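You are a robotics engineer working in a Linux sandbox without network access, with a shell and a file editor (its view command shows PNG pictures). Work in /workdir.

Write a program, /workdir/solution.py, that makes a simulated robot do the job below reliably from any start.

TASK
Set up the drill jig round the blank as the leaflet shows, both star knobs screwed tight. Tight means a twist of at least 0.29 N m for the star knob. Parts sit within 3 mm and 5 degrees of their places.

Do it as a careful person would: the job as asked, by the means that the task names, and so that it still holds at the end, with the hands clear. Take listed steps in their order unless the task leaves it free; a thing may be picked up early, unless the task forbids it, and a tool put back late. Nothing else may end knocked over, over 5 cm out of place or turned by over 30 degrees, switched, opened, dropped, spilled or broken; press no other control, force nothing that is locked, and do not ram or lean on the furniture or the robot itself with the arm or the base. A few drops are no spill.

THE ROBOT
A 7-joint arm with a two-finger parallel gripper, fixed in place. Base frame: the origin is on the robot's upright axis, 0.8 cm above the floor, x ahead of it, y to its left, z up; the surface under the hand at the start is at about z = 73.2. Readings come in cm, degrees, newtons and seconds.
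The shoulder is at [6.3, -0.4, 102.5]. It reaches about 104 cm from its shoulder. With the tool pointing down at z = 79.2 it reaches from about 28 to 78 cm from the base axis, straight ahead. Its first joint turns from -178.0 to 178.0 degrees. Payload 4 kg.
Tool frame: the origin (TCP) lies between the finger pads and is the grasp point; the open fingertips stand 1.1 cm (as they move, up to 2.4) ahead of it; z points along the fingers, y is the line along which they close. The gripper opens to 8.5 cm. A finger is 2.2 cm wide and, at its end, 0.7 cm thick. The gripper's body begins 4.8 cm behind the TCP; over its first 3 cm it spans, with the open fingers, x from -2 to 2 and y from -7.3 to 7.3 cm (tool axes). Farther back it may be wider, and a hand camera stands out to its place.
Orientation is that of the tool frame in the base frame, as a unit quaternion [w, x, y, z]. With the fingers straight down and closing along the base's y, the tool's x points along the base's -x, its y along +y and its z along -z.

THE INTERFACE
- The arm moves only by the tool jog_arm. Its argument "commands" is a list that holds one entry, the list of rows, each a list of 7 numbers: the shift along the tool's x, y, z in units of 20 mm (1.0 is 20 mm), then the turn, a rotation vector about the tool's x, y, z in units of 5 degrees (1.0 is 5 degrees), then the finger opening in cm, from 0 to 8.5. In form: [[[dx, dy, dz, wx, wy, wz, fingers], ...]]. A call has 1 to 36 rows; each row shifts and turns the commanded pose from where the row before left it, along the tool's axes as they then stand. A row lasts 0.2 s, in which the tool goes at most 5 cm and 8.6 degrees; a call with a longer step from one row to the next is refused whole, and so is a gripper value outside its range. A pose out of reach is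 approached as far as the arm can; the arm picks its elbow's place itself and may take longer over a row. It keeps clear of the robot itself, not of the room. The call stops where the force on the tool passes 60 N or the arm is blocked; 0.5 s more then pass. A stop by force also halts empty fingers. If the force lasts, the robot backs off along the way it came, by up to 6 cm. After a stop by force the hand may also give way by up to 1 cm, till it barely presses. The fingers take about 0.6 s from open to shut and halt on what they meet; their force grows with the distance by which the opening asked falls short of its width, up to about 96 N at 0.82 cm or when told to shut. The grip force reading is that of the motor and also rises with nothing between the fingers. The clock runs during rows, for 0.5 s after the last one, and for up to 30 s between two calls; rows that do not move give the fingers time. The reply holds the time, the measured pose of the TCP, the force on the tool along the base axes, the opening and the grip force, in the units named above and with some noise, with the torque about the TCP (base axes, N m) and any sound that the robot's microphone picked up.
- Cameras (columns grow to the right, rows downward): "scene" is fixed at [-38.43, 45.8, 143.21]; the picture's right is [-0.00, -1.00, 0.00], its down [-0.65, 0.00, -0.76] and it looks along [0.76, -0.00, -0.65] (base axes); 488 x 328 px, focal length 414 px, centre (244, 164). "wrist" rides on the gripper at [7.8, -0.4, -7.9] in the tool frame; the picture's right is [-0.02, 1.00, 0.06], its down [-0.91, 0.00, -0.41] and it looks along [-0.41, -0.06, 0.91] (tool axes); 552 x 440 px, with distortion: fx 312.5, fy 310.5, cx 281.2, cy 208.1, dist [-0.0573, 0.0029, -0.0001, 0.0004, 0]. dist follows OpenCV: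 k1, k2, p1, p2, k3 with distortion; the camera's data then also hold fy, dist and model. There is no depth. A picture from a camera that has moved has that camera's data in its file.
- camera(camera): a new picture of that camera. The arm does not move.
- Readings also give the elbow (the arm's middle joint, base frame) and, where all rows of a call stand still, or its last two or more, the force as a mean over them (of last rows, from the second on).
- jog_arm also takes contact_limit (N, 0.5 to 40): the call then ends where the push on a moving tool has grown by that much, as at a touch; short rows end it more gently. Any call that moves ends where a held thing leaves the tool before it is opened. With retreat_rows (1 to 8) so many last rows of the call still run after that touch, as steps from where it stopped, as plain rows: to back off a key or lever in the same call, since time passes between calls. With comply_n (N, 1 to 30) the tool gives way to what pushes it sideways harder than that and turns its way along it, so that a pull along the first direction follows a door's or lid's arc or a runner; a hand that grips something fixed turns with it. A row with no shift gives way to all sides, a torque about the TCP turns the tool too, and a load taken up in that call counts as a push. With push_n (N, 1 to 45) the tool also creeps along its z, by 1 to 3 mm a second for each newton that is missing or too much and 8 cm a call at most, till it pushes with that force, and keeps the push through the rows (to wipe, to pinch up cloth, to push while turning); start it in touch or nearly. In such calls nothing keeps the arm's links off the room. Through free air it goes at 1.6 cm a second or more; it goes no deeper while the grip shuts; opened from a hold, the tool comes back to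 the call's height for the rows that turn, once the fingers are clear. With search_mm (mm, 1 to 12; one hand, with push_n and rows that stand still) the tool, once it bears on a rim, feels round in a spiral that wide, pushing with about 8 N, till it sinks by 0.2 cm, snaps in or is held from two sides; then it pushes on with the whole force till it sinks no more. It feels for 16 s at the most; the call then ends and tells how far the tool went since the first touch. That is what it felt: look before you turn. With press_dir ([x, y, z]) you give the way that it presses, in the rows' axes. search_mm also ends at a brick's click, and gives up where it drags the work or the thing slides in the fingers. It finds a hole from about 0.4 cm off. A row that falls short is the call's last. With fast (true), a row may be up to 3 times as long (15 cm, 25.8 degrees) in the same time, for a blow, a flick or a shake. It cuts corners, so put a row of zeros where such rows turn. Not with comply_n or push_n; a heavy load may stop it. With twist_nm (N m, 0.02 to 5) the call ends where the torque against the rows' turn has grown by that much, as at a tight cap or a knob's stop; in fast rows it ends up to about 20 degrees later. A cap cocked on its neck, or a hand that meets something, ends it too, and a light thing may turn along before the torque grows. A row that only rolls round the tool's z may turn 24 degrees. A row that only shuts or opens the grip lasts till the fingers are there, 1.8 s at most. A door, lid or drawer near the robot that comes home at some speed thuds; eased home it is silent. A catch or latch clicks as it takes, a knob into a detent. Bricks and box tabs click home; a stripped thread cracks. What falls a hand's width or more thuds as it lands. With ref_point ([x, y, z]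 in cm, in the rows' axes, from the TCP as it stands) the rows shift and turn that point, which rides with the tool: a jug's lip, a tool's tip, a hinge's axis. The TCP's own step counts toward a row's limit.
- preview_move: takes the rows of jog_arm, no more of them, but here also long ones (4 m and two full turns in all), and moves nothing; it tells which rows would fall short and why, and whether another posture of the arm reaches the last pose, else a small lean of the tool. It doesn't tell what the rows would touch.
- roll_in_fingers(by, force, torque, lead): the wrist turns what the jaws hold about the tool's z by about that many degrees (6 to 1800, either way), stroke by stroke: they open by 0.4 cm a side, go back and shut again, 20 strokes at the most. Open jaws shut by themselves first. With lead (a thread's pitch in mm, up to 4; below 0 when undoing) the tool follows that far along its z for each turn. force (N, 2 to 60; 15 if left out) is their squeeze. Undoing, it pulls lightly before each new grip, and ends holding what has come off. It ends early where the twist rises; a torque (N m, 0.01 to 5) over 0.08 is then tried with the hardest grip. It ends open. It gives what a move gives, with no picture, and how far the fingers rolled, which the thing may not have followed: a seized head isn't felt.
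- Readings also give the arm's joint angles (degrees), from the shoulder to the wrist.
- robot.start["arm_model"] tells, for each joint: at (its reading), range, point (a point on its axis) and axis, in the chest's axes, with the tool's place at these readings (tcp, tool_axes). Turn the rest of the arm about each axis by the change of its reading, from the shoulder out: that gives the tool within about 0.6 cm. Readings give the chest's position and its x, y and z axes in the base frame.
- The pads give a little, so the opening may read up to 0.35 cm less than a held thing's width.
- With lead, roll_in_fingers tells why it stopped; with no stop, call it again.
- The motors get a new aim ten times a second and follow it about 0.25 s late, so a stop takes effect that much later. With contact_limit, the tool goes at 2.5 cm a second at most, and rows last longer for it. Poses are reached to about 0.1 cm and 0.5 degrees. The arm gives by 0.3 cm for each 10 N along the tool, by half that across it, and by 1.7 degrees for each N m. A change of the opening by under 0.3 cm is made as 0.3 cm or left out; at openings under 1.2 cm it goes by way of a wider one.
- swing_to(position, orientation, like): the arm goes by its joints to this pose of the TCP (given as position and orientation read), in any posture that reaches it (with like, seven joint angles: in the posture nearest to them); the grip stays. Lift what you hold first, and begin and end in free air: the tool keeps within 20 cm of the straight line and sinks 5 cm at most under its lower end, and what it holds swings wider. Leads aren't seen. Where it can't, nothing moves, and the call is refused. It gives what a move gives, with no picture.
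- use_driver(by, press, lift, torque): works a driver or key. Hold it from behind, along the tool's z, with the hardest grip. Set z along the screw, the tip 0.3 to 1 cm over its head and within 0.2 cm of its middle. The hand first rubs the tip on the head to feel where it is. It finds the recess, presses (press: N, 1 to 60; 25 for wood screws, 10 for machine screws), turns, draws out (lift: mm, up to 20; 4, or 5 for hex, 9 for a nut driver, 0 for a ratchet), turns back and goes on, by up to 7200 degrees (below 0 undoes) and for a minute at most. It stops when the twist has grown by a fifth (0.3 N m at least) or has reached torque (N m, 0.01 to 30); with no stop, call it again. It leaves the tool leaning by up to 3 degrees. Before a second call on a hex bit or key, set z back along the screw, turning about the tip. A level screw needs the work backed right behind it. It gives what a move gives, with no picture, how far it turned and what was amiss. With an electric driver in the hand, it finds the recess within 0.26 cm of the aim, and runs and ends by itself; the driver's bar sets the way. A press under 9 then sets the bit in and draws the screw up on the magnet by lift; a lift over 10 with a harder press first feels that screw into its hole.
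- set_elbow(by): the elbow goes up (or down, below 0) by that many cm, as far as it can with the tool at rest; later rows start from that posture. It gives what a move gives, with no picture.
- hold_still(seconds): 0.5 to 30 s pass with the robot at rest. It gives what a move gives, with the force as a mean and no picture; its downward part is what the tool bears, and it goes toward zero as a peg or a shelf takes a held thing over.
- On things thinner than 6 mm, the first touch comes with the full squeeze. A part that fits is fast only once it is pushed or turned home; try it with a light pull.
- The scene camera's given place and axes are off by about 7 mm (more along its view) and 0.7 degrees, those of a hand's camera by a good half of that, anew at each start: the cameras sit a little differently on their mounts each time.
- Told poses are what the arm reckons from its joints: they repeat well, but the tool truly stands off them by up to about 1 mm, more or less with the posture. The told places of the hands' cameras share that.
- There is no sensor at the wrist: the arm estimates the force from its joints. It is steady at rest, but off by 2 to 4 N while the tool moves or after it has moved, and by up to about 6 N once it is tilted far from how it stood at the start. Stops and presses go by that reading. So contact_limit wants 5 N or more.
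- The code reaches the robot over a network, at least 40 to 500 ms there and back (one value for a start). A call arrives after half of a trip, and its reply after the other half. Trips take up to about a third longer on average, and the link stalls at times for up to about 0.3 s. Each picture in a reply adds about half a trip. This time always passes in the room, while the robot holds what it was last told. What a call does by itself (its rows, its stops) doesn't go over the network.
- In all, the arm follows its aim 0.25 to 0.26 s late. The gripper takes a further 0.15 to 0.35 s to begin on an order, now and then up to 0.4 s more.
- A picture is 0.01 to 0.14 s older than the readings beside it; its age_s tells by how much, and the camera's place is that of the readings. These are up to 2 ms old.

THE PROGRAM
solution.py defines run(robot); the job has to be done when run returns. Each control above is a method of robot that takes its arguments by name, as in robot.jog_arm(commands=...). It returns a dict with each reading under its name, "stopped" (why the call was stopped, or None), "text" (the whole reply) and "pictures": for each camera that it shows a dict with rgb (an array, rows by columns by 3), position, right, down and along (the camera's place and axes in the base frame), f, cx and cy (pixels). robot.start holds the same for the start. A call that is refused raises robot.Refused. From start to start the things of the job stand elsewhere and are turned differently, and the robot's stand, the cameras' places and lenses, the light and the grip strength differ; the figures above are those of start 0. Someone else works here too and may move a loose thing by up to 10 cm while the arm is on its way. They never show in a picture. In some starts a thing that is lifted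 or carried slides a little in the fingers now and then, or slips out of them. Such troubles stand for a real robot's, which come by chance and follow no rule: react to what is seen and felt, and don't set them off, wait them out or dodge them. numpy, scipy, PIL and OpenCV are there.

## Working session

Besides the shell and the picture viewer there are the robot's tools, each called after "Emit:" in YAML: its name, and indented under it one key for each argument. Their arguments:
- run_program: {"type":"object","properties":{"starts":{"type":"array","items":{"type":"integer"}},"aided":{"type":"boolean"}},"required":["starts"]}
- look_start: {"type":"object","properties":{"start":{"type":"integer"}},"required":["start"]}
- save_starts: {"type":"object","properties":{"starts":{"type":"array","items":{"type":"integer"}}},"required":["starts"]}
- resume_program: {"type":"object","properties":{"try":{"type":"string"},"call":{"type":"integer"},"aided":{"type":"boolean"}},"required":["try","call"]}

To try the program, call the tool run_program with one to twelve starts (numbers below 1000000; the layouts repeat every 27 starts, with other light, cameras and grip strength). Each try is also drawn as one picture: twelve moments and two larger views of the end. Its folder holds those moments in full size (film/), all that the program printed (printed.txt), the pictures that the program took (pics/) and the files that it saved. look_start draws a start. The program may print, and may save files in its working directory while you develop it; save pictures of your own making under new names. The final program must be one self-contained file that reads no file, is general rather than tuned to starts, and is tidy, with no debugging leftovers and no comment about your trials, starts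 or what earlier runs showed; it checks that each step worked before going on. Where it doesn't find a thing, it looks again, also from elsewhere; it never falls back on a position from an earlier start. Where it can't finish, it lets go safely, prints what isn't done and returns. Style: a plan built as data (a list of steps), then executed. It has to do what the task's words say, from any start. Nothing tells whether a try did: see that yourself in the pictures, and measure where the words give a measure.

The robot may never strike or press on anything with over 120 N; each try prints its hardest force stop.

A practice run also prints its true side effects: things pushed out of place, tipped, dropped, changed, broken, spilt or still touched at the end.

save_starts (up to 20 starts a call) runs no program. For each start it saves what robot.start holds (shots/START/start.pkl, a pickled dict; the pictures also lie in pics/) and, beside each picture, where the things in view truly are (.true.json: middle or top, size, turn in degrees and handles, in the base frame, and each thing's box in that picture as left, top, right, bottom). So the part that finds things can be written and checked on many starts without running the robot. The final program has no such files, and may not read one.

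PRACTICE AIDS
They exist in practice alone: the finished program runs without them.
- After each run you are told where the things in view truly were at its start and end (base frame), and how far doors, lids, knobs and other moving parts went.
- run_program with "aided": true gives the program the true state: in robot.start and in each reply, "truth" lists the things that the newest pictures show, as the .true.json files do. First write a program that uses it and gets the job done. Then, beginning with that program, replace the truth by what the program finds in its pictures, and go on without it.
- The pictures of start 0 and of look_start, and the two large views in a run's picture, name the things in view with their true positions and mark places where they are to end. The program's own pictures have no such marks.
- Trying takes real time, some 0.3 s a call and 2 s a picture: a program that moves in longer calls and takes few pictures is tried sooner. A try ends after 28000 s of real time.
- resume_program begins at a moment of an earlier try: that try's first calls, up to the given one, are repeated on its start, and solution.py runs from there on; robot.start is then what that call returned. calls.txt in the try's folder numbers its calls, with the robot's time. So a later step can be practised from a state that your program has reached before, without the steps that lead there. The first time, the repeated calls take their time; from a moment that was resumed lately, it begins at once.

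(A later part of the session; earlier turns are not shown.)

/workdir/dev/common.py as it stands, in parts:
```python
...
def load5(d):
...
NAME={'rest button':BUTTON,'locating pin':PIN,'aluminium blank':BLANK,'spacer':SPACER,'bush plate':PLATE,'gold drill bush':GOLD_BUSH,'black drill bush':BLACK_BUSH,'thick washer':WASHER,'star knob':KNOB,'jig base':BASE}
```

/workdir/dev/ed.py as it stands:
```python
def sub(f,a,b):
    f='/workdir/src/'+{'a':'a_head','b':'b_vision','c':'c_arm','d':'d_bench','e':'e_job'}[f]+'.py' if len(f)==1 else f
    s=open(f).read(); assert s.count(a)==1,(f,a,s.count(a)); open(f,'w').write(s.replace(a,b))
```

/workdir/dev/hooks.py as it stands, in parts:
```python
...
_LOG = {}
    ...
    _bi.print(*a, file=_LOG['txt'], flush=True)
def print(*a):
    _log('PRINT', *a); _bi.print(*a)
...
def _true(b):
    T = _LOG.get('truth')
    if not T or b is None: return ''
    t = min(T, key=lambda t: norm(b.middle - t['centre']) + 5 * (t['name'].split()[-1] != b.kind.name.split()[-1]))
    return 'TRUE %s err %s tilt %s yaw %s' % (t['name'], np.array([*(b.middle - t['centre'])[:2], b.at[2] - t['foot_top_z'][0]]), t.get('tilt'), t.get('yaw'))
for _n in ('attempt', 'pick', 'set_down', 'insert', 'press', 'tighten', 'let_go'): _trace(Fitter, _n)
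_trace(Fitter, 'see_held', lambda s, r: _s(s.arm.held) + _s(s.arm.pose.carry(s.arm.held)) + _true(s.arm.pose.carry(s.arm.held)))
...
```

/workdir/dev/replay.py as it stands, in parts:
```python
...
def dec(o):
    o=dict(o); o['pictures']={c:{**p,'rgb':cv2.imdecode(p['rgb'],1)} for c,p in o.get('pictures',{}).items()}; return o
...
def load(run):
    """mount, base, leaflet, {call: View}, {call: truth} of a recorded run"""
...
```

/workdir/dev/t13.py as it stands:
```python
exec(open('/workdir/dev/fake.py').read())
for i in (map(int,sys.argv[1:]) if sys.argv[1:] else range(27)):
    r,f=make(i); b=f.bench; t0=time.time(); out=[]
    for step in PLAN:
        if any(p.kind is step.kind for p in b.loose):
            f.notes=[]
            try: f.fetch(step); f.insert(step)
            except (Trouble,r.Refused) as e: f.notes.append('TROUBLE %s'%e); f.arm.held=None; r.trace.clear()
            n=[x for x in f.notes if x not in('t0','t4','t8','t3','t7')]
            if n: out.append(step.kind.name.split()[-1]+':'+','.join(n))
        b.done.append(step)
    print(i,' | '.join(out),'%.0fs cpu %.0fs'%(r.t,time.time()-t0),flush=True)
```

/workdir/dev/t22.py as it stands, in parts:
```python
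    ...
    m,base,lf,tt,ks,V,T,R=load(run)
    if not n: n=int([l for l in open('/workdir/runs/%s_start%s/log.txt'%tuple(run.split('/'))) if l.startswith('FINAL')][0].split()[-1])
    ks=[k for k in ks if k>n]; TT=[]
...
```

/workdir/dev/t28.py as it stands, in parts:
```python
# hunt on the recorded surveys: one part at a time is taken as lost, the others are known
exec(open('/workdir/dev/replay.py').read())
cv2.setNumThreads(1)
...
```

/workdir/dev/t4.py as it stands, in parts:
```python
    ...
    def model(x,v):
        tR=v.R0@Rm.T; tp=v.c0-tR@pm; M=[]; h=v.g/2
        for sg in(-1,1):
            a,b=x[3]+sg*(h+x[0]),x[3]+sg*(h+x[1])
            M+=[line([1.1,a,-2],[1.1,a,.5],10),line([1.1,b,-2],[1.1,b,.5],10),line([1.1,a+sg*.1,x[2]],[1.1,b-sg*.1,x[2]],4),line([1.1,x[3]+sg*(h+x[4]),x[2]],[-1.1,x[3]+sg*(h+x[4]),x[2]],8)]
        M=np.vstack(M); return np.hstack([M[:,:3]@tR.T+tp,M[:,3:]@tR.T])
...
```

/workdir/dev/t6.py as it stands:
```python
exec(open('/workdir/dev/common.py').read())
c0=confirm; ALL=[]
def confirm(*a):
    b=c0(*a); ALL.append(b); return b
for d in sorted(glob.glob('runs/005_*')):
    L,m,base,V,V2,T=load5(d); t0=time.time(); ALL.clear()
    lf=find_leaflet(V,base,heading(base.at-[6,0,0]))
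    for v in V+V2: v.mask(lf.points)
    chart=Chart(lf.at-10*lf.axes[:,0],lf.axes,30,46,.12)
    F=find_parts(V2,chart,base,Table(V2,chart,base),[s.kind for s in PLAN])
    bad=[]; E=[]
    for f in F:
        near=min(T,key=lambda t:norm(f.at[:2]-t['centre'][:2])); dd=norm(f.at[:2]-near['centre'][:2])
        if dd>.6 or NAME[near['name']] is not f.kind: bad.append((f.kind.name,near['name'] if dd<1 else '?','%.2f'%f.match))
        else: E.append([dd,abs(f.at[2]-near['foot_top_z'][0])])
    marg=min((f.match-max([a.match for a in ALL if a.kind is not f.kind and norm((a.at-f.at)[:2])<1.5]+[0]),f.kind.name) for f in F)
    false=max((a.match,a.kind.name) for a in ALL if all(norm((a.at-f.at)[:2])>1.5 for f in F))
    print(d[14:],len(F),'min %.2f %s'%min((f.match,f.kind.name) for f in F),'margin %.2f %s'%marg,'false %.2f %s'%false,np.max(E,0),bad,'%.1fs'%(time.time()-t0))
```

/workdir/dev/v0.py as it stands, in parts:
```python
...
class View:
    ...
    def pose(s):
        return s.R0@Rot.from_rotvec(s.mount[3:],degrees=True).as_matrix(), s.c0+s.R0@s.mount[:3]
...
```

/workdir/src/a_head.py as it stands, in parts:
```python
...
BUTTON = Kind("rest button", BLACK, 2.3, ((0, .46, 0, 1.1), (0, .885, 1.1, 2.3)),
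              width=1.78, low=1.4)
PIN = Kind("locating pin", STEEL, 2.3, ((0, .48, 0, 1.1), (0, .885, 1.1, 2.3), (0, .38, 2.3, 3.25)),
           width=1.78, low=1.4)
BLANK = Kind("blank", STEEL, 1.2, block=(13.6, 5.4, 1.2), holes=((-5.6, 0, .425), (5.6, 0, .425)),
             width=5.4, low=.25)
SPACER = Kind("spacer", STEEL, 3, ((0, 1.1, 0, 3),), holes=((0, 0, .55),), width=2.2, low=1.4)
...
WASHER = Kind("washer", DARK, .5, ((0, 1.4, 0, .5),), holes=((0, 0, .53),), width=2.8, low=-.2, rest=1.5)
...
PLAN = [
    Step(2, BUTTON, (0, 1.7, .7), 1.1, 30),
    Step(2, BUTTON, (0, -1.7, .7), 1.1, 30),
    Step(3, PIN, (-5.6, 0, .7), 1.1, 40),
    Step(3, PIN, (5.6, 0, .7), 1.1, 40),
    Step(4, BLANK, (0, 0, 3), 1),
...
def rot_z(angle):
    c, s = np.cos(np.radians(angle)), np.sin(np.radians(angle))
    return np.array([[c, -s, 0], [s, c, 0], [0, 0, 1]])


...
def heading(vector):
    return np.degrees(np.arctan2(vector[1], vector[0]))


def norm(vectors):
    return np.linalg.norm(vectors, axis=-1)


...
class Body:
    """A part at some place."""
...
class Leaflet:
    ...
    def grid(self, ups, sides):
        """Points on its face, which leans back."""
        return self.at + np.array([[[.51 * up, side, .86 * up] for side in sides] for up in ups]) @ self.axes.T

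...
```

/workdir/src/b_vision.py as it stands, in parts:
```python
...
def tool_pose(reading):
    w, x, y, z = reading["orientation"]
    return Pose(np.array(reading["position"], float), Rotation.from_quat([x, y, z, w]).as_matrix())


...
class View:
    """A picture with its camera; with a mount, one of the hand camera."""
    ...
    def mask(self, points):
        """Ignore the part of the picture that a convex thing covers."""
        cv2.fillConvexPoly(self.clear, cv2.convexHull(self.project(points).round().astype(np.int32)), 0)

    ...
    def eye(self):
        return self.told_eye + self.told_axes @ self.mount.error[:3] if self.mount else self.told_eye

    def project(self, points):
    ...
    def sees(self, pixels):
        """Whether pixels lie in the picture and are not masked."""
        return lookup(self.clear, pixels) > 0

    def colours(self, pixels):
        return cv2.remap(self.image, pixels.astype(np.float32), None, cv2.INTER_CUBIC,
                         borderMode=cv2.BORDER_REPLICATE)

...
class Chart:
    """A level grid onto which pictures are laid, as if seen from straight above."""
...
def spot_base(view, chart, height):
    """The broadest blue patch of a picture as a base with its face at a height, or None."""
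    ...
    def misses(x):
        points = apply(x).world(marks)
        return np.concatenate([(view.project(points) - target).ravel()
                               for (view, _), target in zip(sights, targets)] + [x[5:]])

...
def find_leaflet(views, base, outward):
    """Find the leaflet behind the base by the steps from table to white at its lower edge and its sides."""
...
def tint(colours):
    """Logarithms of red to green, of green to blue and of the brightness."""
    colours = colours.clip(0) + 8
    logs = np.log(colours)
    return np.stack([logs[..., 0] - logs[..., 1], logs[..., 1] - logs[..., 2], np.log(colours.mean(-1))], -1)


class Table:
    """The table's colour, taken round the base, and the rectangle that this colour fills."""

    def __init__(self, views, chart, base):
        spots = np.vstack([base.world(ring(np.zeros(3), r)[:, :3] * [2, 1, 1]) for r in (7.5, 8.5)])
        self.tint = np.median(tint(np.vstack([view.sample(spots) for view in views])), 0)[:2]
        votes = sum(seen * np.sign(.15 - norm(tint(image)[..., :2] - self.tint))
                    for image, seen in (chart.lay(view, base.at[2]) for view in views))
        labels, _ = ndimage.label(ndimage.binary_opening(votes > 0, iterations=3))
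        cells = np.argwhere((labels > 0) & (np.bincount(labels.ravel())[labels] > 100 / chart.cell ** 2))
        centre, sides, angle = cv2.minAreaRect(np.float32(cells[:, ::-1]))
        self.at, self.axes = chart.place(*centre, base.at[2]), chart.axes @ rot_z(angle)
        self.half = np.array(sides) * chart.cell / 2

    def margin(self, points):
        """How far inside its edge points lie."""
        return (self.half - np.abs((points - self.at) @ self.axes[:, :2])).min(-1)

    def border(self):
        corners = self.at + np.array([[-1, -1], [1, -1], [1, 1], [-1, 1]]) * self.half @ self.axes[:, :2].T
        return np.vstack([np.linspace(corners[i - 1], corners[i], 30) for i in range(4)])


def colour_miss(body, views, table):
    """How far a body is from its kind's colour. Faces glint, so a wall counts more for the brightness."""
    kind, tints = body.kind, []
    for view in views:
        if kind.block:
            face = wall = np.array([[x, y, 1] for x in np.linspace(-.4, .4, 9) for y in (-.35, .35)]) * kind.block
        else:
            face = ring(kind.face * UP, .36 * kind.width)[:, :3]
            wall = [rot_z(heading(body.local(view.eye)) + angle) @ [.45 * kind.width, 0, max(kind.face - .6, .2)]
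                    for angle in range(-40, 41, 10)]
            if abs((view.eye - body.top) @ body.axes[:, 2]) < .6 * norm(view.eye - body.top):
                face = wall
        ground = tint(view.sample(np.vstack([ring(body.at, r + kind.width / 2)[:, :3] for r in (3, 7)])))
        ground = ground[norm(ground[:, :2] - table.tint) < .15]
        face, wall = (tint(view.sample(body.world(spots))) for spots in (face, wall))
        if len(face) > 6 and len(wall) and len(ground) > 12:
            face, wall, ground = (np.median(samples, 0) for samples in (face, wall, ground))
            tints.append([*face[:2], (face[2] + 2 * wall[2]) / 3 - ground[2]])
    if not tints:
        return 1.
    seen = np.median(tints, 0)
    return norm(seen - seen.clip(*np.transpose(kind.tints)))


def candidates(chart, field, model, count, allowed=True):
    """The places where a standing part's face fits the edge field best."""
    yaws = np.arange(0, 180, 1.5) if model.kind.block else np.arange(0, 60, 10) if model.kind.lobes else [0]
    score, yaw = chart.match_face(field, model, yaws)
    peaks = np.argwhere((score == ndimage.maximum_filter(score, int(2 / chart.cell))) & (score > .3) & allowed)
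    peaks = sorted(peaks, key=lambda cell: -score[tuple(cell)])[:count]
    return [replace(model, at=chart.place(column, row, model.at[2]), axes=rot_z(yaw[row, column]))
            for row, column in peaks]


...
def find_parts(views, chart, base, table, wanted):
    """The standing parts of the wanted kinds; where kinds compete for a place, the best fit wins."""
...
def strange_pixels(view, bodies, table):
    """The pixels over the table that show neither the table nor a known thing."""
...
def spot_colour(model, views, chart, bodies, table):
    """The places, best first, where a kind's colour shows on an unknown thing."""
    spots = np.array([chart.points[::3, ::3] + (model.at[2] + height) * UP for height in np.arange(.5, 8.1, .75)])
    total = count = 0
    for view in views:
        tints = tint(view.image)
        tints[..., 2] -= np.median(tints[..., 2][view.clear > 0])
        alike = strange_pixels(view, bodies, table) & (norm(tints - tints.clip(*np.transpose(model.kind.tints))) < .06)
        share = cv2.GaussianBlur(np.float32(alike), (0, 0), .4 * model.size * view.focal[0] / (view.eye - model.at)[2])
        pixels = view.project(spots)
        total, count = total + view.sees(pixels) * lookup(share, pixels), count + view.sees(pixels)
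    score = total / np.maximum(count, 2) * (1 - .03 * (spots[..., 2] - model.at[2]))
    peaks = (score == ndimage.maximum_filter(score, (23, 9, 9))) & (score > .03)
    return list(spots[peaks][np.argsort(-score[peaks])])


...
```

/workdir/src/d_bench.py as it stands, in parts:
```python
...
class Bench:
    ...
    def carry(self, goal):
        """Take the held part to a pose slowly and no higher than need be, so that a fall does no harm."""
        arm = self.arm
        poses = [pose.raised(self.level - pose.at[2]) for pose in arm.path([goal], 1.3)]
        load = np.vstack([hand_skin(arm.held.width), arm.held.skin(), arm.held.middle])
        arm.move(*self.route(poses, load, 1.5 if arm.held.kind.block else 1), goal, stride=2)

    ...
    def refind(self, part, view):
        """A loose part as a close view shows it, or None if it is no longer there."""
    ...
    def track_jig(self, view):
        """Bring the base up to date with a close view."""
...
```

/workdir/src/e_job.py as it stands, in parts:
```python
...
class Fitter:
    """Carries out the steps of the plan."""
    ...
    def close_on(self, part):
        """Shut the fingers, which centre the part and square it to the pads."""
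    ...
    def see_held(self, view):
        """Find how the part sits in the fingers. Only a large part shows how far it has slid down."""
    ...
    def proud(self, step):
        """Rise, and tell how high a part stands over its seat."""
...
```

```bash
cd /workdir && cat > /tmp/t.py <<'EOF'
exec(open('/workdir/dev/replay.py').read())
src=open('/workdir/src/b_vision.py').read(); a=src.index('def colour_miss'); b=src.index('def candidates')
exec(src[a:b].replace('def colour_miss','def cm2').replace('return norm(seen - seen.clip(*np.transpose(kind.tints)))','return seen'))
def show(n,base,lf,V,V2):
    W=tint(np.vstack([v.colours(v.project(lf.grid(np.arange(1,12,.5),np.arange(-18,18,.5))))[(lambda p:(p>3).all(-1)&(p<[548,436]).all(-1))(v.project(lf.grid(np.arange(1,12,.5),np.arange(-18,18,.5))))] for v in V+V2]))
    W=W[W[:,2]>np.median(W[:,2])]
    for v in V2: v.mask(lf.points)
    chart=Chart(lf.at-10*lf.axes[:,0],lf.axes,30,46,.12); t=Table(V2,chart,base); F=find_parts(V2,chart,base,t,[s.kind for s in PLAN]); o=[]
    for k in (PIN,SPACER,BLANK,BUTTON,WASHER):
        f=[f for f in F if f.kind is k][0]; vs=sorted(V2,key=lambda view:(not view.sees(view.project(f.at)),norm(view.eye-f.at)))[:3]; o.append(cm2(f,vs,t)[:2])
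    print(n,np.median(W,0),*o,flush=True)
if sys.argv[1]=='a':
    for d in sorted(glob.glob('runs/005_*'))[:9]:
        L,m,base,V,V2,T=load5(d); show(d[14:],base,find_leaflet(V,base,heading(base.at-[6,0,0])),V,V2)
else:
    for r in ('011/6','011/7','011/9','011/17','010/8','010/5','010/3'):
        m,base,lf,t,ks,Z,T,R=load(r); show(r,base,lf,[Z[k] for k in ks[:6]],[Z[k] for k in ks[6:14]])
EOF
export OMP_NUM_THREADS=1 OPENBLAS_NUM_THREADS=1; (python3 /tmp/t.py a > /tmp/o1 2>&1 &  python3 /tmp/t.py b  >/tmp/o2 2>&1; wait); cat /tmp/o1 /tmp/o2 | cut -c1-250
```

```text
0 [0.06 0.12 5.32] [0.03 0.05] [0.02 0.05] [0.03 0.05] [0.06 0.01] [ 0.03 -0.01]
1 [0.03 0.09 5.32] [-0.  0.] [-0.01  0.  ] [-0.  0.] [-0.01 -0.04] [-0.03 -0.11]
10 [0.02 0.03 5.29] [-0.   -0.03] [ 0.01 -0.03] [ 0.   -0.05] [ 0.01 -0.1 ] [-0.05 -0.12]
11 [0.03 0.09 5.29] [ 0.02 -0.01] [0.01 0.  ] [ 0.   -0.02] [ 0.04 -0.02] [ 0.   -0.03]
14 [0.09 0.12 5.39] [0.04 0.03] [0.06 0.03] [0.07 0.04] [0.08 0.04] [0.07 0.01]
15 [-0.01  0.16  5.26] [-0.03  0.08] [-0.01  0.05] [-0.01  0.04] [-0.02  0.03] [-0.03 -0.01]
16 [0.07 0.05 5.2 ] [ 0.06 -0.04] [ 0.05 -0.04] [ 0.05 -0.04] [ 0.04 -0.09] [ 0.03 -0.09]
2 [-0.02  0.    5.35] [-0.04 -0.05] [-0.05 -0.05] [-0.05 -0.05] [-0.1  -0.12] [-0.09 -0.14]
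22 [0.02 0.05 5.3 ] [-0.   -0.02] [-0.   -0.02] [-0.01 -0.02] [ 0.   -0.06] [-0.03 -0.08]
011/6 [0.04 0.15 5.48] [0.03 0.08] [0.02 0.04] [-0.  0.] [0.03 0.04] [0.05 0.08]
011/7 [-0.06  0.03  5.49] [-0.08 -0.04] [-0.08 -0.03] [-0.1  -0.03] [-0.1  -0.09] [-0.1 -0.1]
011/9 [-0.    0.07  5.11] [-0.01  0.01] [-0.02  0.01] [-0.03 -0.  ] [-0.01 -0.01] [ 0.   -0.04]
011/17 [0.06 0.13 5.3 ] [0.07 0.06] [ 0. -0.] [0.04 0.05] [0.06 0.03] [0.08 0.01]
010/8 [0.08 0.06 5.4 ] [ 0.06 -0.01] [ 0.05 -0.01] [ 0.01 -0.01] [ 0.06 -0.02] [ 0.03 -0.03]
010/5 [-0.01  0.03  5.42] [-0.04 -0.03] [-0.03 -0.02] [-0.04 -0.03] [-0.04 -0.07] [-0.04 -0.08]
010/3 [-0.02  0.08  5.22] [-0.03  0.01] [-0.03  0.02] [-0.04  0.01] [-0.09 -0.09] [-0.11 -0.07]
```

```bash
cd /workdir && python3 - <<'EOF'
exec(open('dev/ed.py').read())
sub('b',"    return norm(seen - seen.clip(*np.transpose(kind.tints)))","    return tint_miss(seen, kind)")
sub('b',"""    if not tints:
        return 1.
    seen = np.median(tints, 0)
    return tint_miss(seen, kind)""","""    return tint_miss(np.median(tints, 0), kind) if tints else 1.""")
sub('b','''class Table:
''','''def tint_miss(tints, kind):
    return norm([2, 2, 1] * (tints - tints.clip(*np.transpose(kind.tints))))


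class Table:
''')
sub('b',"""        alike = strange_pixels(view, bodies, table) & (norm(tints - tints.clip(*np.transpose(model.kind.tints))) < .06)
""","""        misses = np.abs(tints - tints.clip(*np.transpose(model.kind.tints)))
        alike = (strange_pixels(view, bodies, table) & (norm(misses[..., :2]) < .06)) * np.exp(-2 * misses[..., 2])
""")
sub('b','''def tint_miss(tints, kind):
    return norm([2, 2, 1] * (tints - tints.clip(*np.transpose(kind.tints))))


''','')
sub('b',"""    return tint_miss(np.median(tints, 0), kind) if tints else 1.""","""    if not tints:
        return 1.
    seen = np.median(tints, 0)
    return norm([2, 2, 1] * (seen - seen.clip(*np.transpose(kind.tints))))""")
EOF
cat > /tmp/t.py <<'EOF'
exec(open('/workdir/dev/replay.py').read())
o=[]
for d in sorted(glob.glob('shots/*')):
    s=pickle.load(open(d+'/start.pkl','rb')); T=json.load(open(d+'/pics/000_scene.true.json'))['things']
    b=spot_base(View(s['pictures']['scene']),Chart([6,0],np.eye(3),100,100,.3),75.8)
    o.append('%s:%s'%(d[6:],'%.1f'%norm(b.at[:2]-T[0]['centre'][:2]) if b else None))
print(*o)
EOF
python3 /tmp/t.py; grep -nE "close_on|see_held|refind|proud" runs/011_start7/log.txt | cut -c1-200 | sed -n '17,22p'; grep -nE -B1 "see_held" runs/011_start7/log.txt | grep pic | tr -s ' ' | tr '\n' ';'
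```

```text
0:3.2 1:0.4 10:2.7 11:0.5 12:1.9 13:1.0 14:0.4 15:0.7 16:2.2 17:0.8 18:1.3 19:2.5 2:1.2 20:1.0 21:1.4 22:1.4 23:1.1 24:0.2 25:0.7 26:2.1 27:2.8 28:1.2 29:1.0 3:2.1 30:1.8 31:1.1 32:0.5 33:1.4 4:1.2 5:2.0 54:0.7 55:0.6 56:1.5 6:1.7 7:1.6 8:2.7 81:2.3 82:1.1 83:1.7 9:0.9
186:  close_on <blank [36.65 66.67 73.8 ] y-167.9 t0.0 m0.95> => None <blank [-0.17  0.    2.31] y180.0 t175.9 m0.95>
192:  see_held view => None <blank [-0.17  0.    2.31] y180.0 t175.9 m0.95><blank [53.7  38.67 78.45] y-71.9 t0.1 m0.95>TRUE aluminium blank err [-0.1   0.07  0.75] tilt 1 yaw -72.0
239:  refind <spacer [49.01 28.96 73.8 ] y30.0 t0.0 m0.86> view => <spacer [49.   28.98 73.8 ] y0.0 t0.0 m0.89> TRUE spacer err [-0.1  -0.02 -0.1 ] tilt 0 yaw -151.0
243:  close_on <spacer [49.   28.98 73.8 ] y30.0 t0.0 m0.89> => None <spacer [-0.02 -0.    3.81] y6.1 t179.9 m0.89>
248:  see_held view => None <spacer [-0.08 -0.    3.81] y6.1 t179.9 m0.68><spacer [56.35 30.14 81.76] y102.2 t0.1 m0.68>TRUE spacer err [-0.05 -0.06 -0.14] tilt 0 yaw -79.0
258:  proud #5:spacer => -0.11 TRUE spacer err [-0.11  0.01 -0.14] tilt 0 yaw -79.0
118- 66 pic 27;142- 80 pic 30;166- 94 pic 33;191- 109 pic 36;247- 140 pic 46;271- 154 pic 49;295- 168 pic 52;319- 182 pic 55;343- 196 pic 58;367- 210 pic 61;392- 225 pic 64;416- 239 pic 67;441- 254 pic 70;465- 268 pic 73;495- 287 pic 76;
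```

```bash
cd /workdir && cat > dev/t29.py <<'EOF'
# the close-view steps on the pictures of a recorded run
exec(open('/workdir/dev/replay.py').read()); import re
exec(open('/workdir/dev/hooks.py').read().split('for _n in')[0].replace('def print','def _print'))
run=sys.argv[1]; m,base,lf,table,ks,Z,T,R=load(run)
class Rb: start=dec(R[0][2])
f=Fitter(Rb); b=f.bench; arm=f.arm; arm.mount=m; b.base,b.leaflet,b.table=base,lf,table; K={k.name:k for k in NAME.values()}; call=0; step=None
view=lambda n: View(dec(R[n][2])['pictures']['wrist'],m,R[n-1][2]['opening'])
for line in open('/workdir/runs/%s_start%s/log.txt'%tuple(run.split('/'))):
    g=re.match(r'    (\d+) (pic|t)',line)
    if g:
        if g[2]=='pic': n=int(g[1]); _LOG['truth']=T.get(n)
        else: call=int(g[1]); arm.pose=tool_pose(R[call][2]); arm.opening=R[call][2]['opening']
    g=re.match(r'attempt #(\d+)',line)
    if g: step=PLAN[int(g[1])]; b.done=PLAN[:int(g[1])]; print('\n'+step.kind.name,end=': ')
    g=re.match(r'  (refind|close_on) <([a-z ]+) \[(.*?)\] y(\S+) ',line)
    if g:
        p=Body(K[g[2]],np.array(g[3].split(),float),rot_z(float(g[4])),base.scale)
        if g[1]=='refind': s=b.refind(p,view(n)); print('refind',s and '%.2f'%s.match,end=' ')
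        else: arm.grip=lambda x:0; f.close_on(p)
    try:
        if line.startswith('  see_held'): v=view(n); f.see_held(v); print('| held %.2f'%arm.held.match,_true(arm.pose.carry(arm.held)).split('err')[-1][:20],'jig %.2f'%b.track_jig(v).match,end=' ')
        if line.startswith('  proud'):
            arm.held=None; arm.rise=lambda d:0; arm.look=lambda:view(n); M=[]; fit0=fit
            def fit(*a,**k): r=fit0(*a,**k); M.append(r); return r
            h=f.proud(step); fit=fit0; print('| proud %.2f jig %.2f m %.2f'%(h,M[0].match,max(x.match for x in M[1:])),end=' ')
    except Trouble as e: print('TROUBLE',e,end=' ')
EOF
export OMP_NUM_THREADS=1 OPENBLAS_NUM_THREADS=1; (python3 dev/t29.py 011/7 > /tmp/o1 2>&1 &  python3 dev/t29.py 011/6  >/tmp/o2 2>&1; wait); cat /tmp/o1 /tmp/o2 | cut -c1-250
```

```text
rest button: refind None 
rest button: refind 0.78 
rest button: refind 0.83 | held 0.74  [-0.09  0.03 -0.07] jig 0.90 | proud 0.08 jig 0.79 m 0.96 
locating pin: refind 0.81 | held 0.72  [-0.03  0.01 -0.06] jig 0.99 | proud -0.60 jig 0.77 m 0.62 
locating pin: refind 0.82 | held 0.63  [-0.09  0.01 -0.12] jig 0.96 | proud -0.02 jig 0.97 m 0.66 
blank: refind 0.95 | held 0.98  [-0.09  0.03  0.05] jig 1.00 
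blank: 
spacer: refind 0.85 | held 0.72  [-0.05 -0.06 -0.14] jig 1.00 | proud -0.12 jig 0.99 m 0.82 
spacer: refind 0.87 | held 0.76  [-0.02 -0.05 -0.16] jig 0.95 | proud -0.11 jig 1.00 m 0.86 
bush plate: refind 0.98 | held 0.91  [-0.09  0.03 -0.01] jig 1.00 | proud -0.03 jig 0.95 m 0.95 
gold bush: refind 0.88 | held 0.75  [-0.15 -0.04 -0.13] jig 1.00 | proud -0.03 jig 0.98 m 0.77 
gold bush: refind 0.87 | held 0.64  [-0.09  0.05 -0.08] jig 0.99 | proud -0.14 jig 1.00 m 0.75 
black bush: refind 0.80 | held 0.59  [-0.05 -0.05 -0.11] jig 1.00 | proud -0.14 jig 1.00 m 0.69 
black bush: refind 0.76 | held 0.70  [-0.09  0.09 -0.1 ] jig 1.00 | proud 0.02 jig 1.00 m 0.76 
washer: refind 0.88 | held 0.81  [-0.05  0.08  0.06] jig 0.89 | proud 0.18 jig 0.96 m 0.90 
washer: refind 0.88 | held 0.78  [-0.06  0.1   0.03] jig 0.97 | proud 0.03 jig 0.99 m 0.75 
star knob: refind 0.58 | held 0.65  [-0.   -0.01  2.13] jig 1.00 | proud 0.09 jig 0.94 m 0.60 
star knob: refind 0.55 | held 0.63  [-0.19 -0.06 -0.16] jig 1.00 | proud 0.09 jig 0.95 m 0.63 
rest button: refind 0.79 | held 0.56  [-0.05 -0.06 -0.02] jig 0.79 | proud 0.08 jig 0.78 m 0.69 
rest button: refind 0.82 | held 0.51  [-0.01 -0.09  0.02] jig 0.90 | proud -0.03 jig 0.76 m 0.53 
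locating pin: refind 0.76 | held 0.61  [-0.1   0.03 -0.06] jig 0.93 | proud -0.16 jig 0.76 m 0.72 
locating pin: refind 0.66 | held 0.52  [ 0.16 -0.02  0.11] jig 0.97 | proud -0.14 jig 0.77 m 0.68 
blank: refind 0.97 | held 0.98  [ 0.05 -0.01  0.04] jig 0.98 | held 0.98  [ 0.04 -0.02  0.08] jig 0.98 | held 0.99  [ 0.03 -0.02  0.04] jig 0.99 | held 0.97  [-0.01 -0.   -0.03] jig 0.98 
```

```bash
cd /workdir
dev/build.sh
```

```text
1592 solution.py
```

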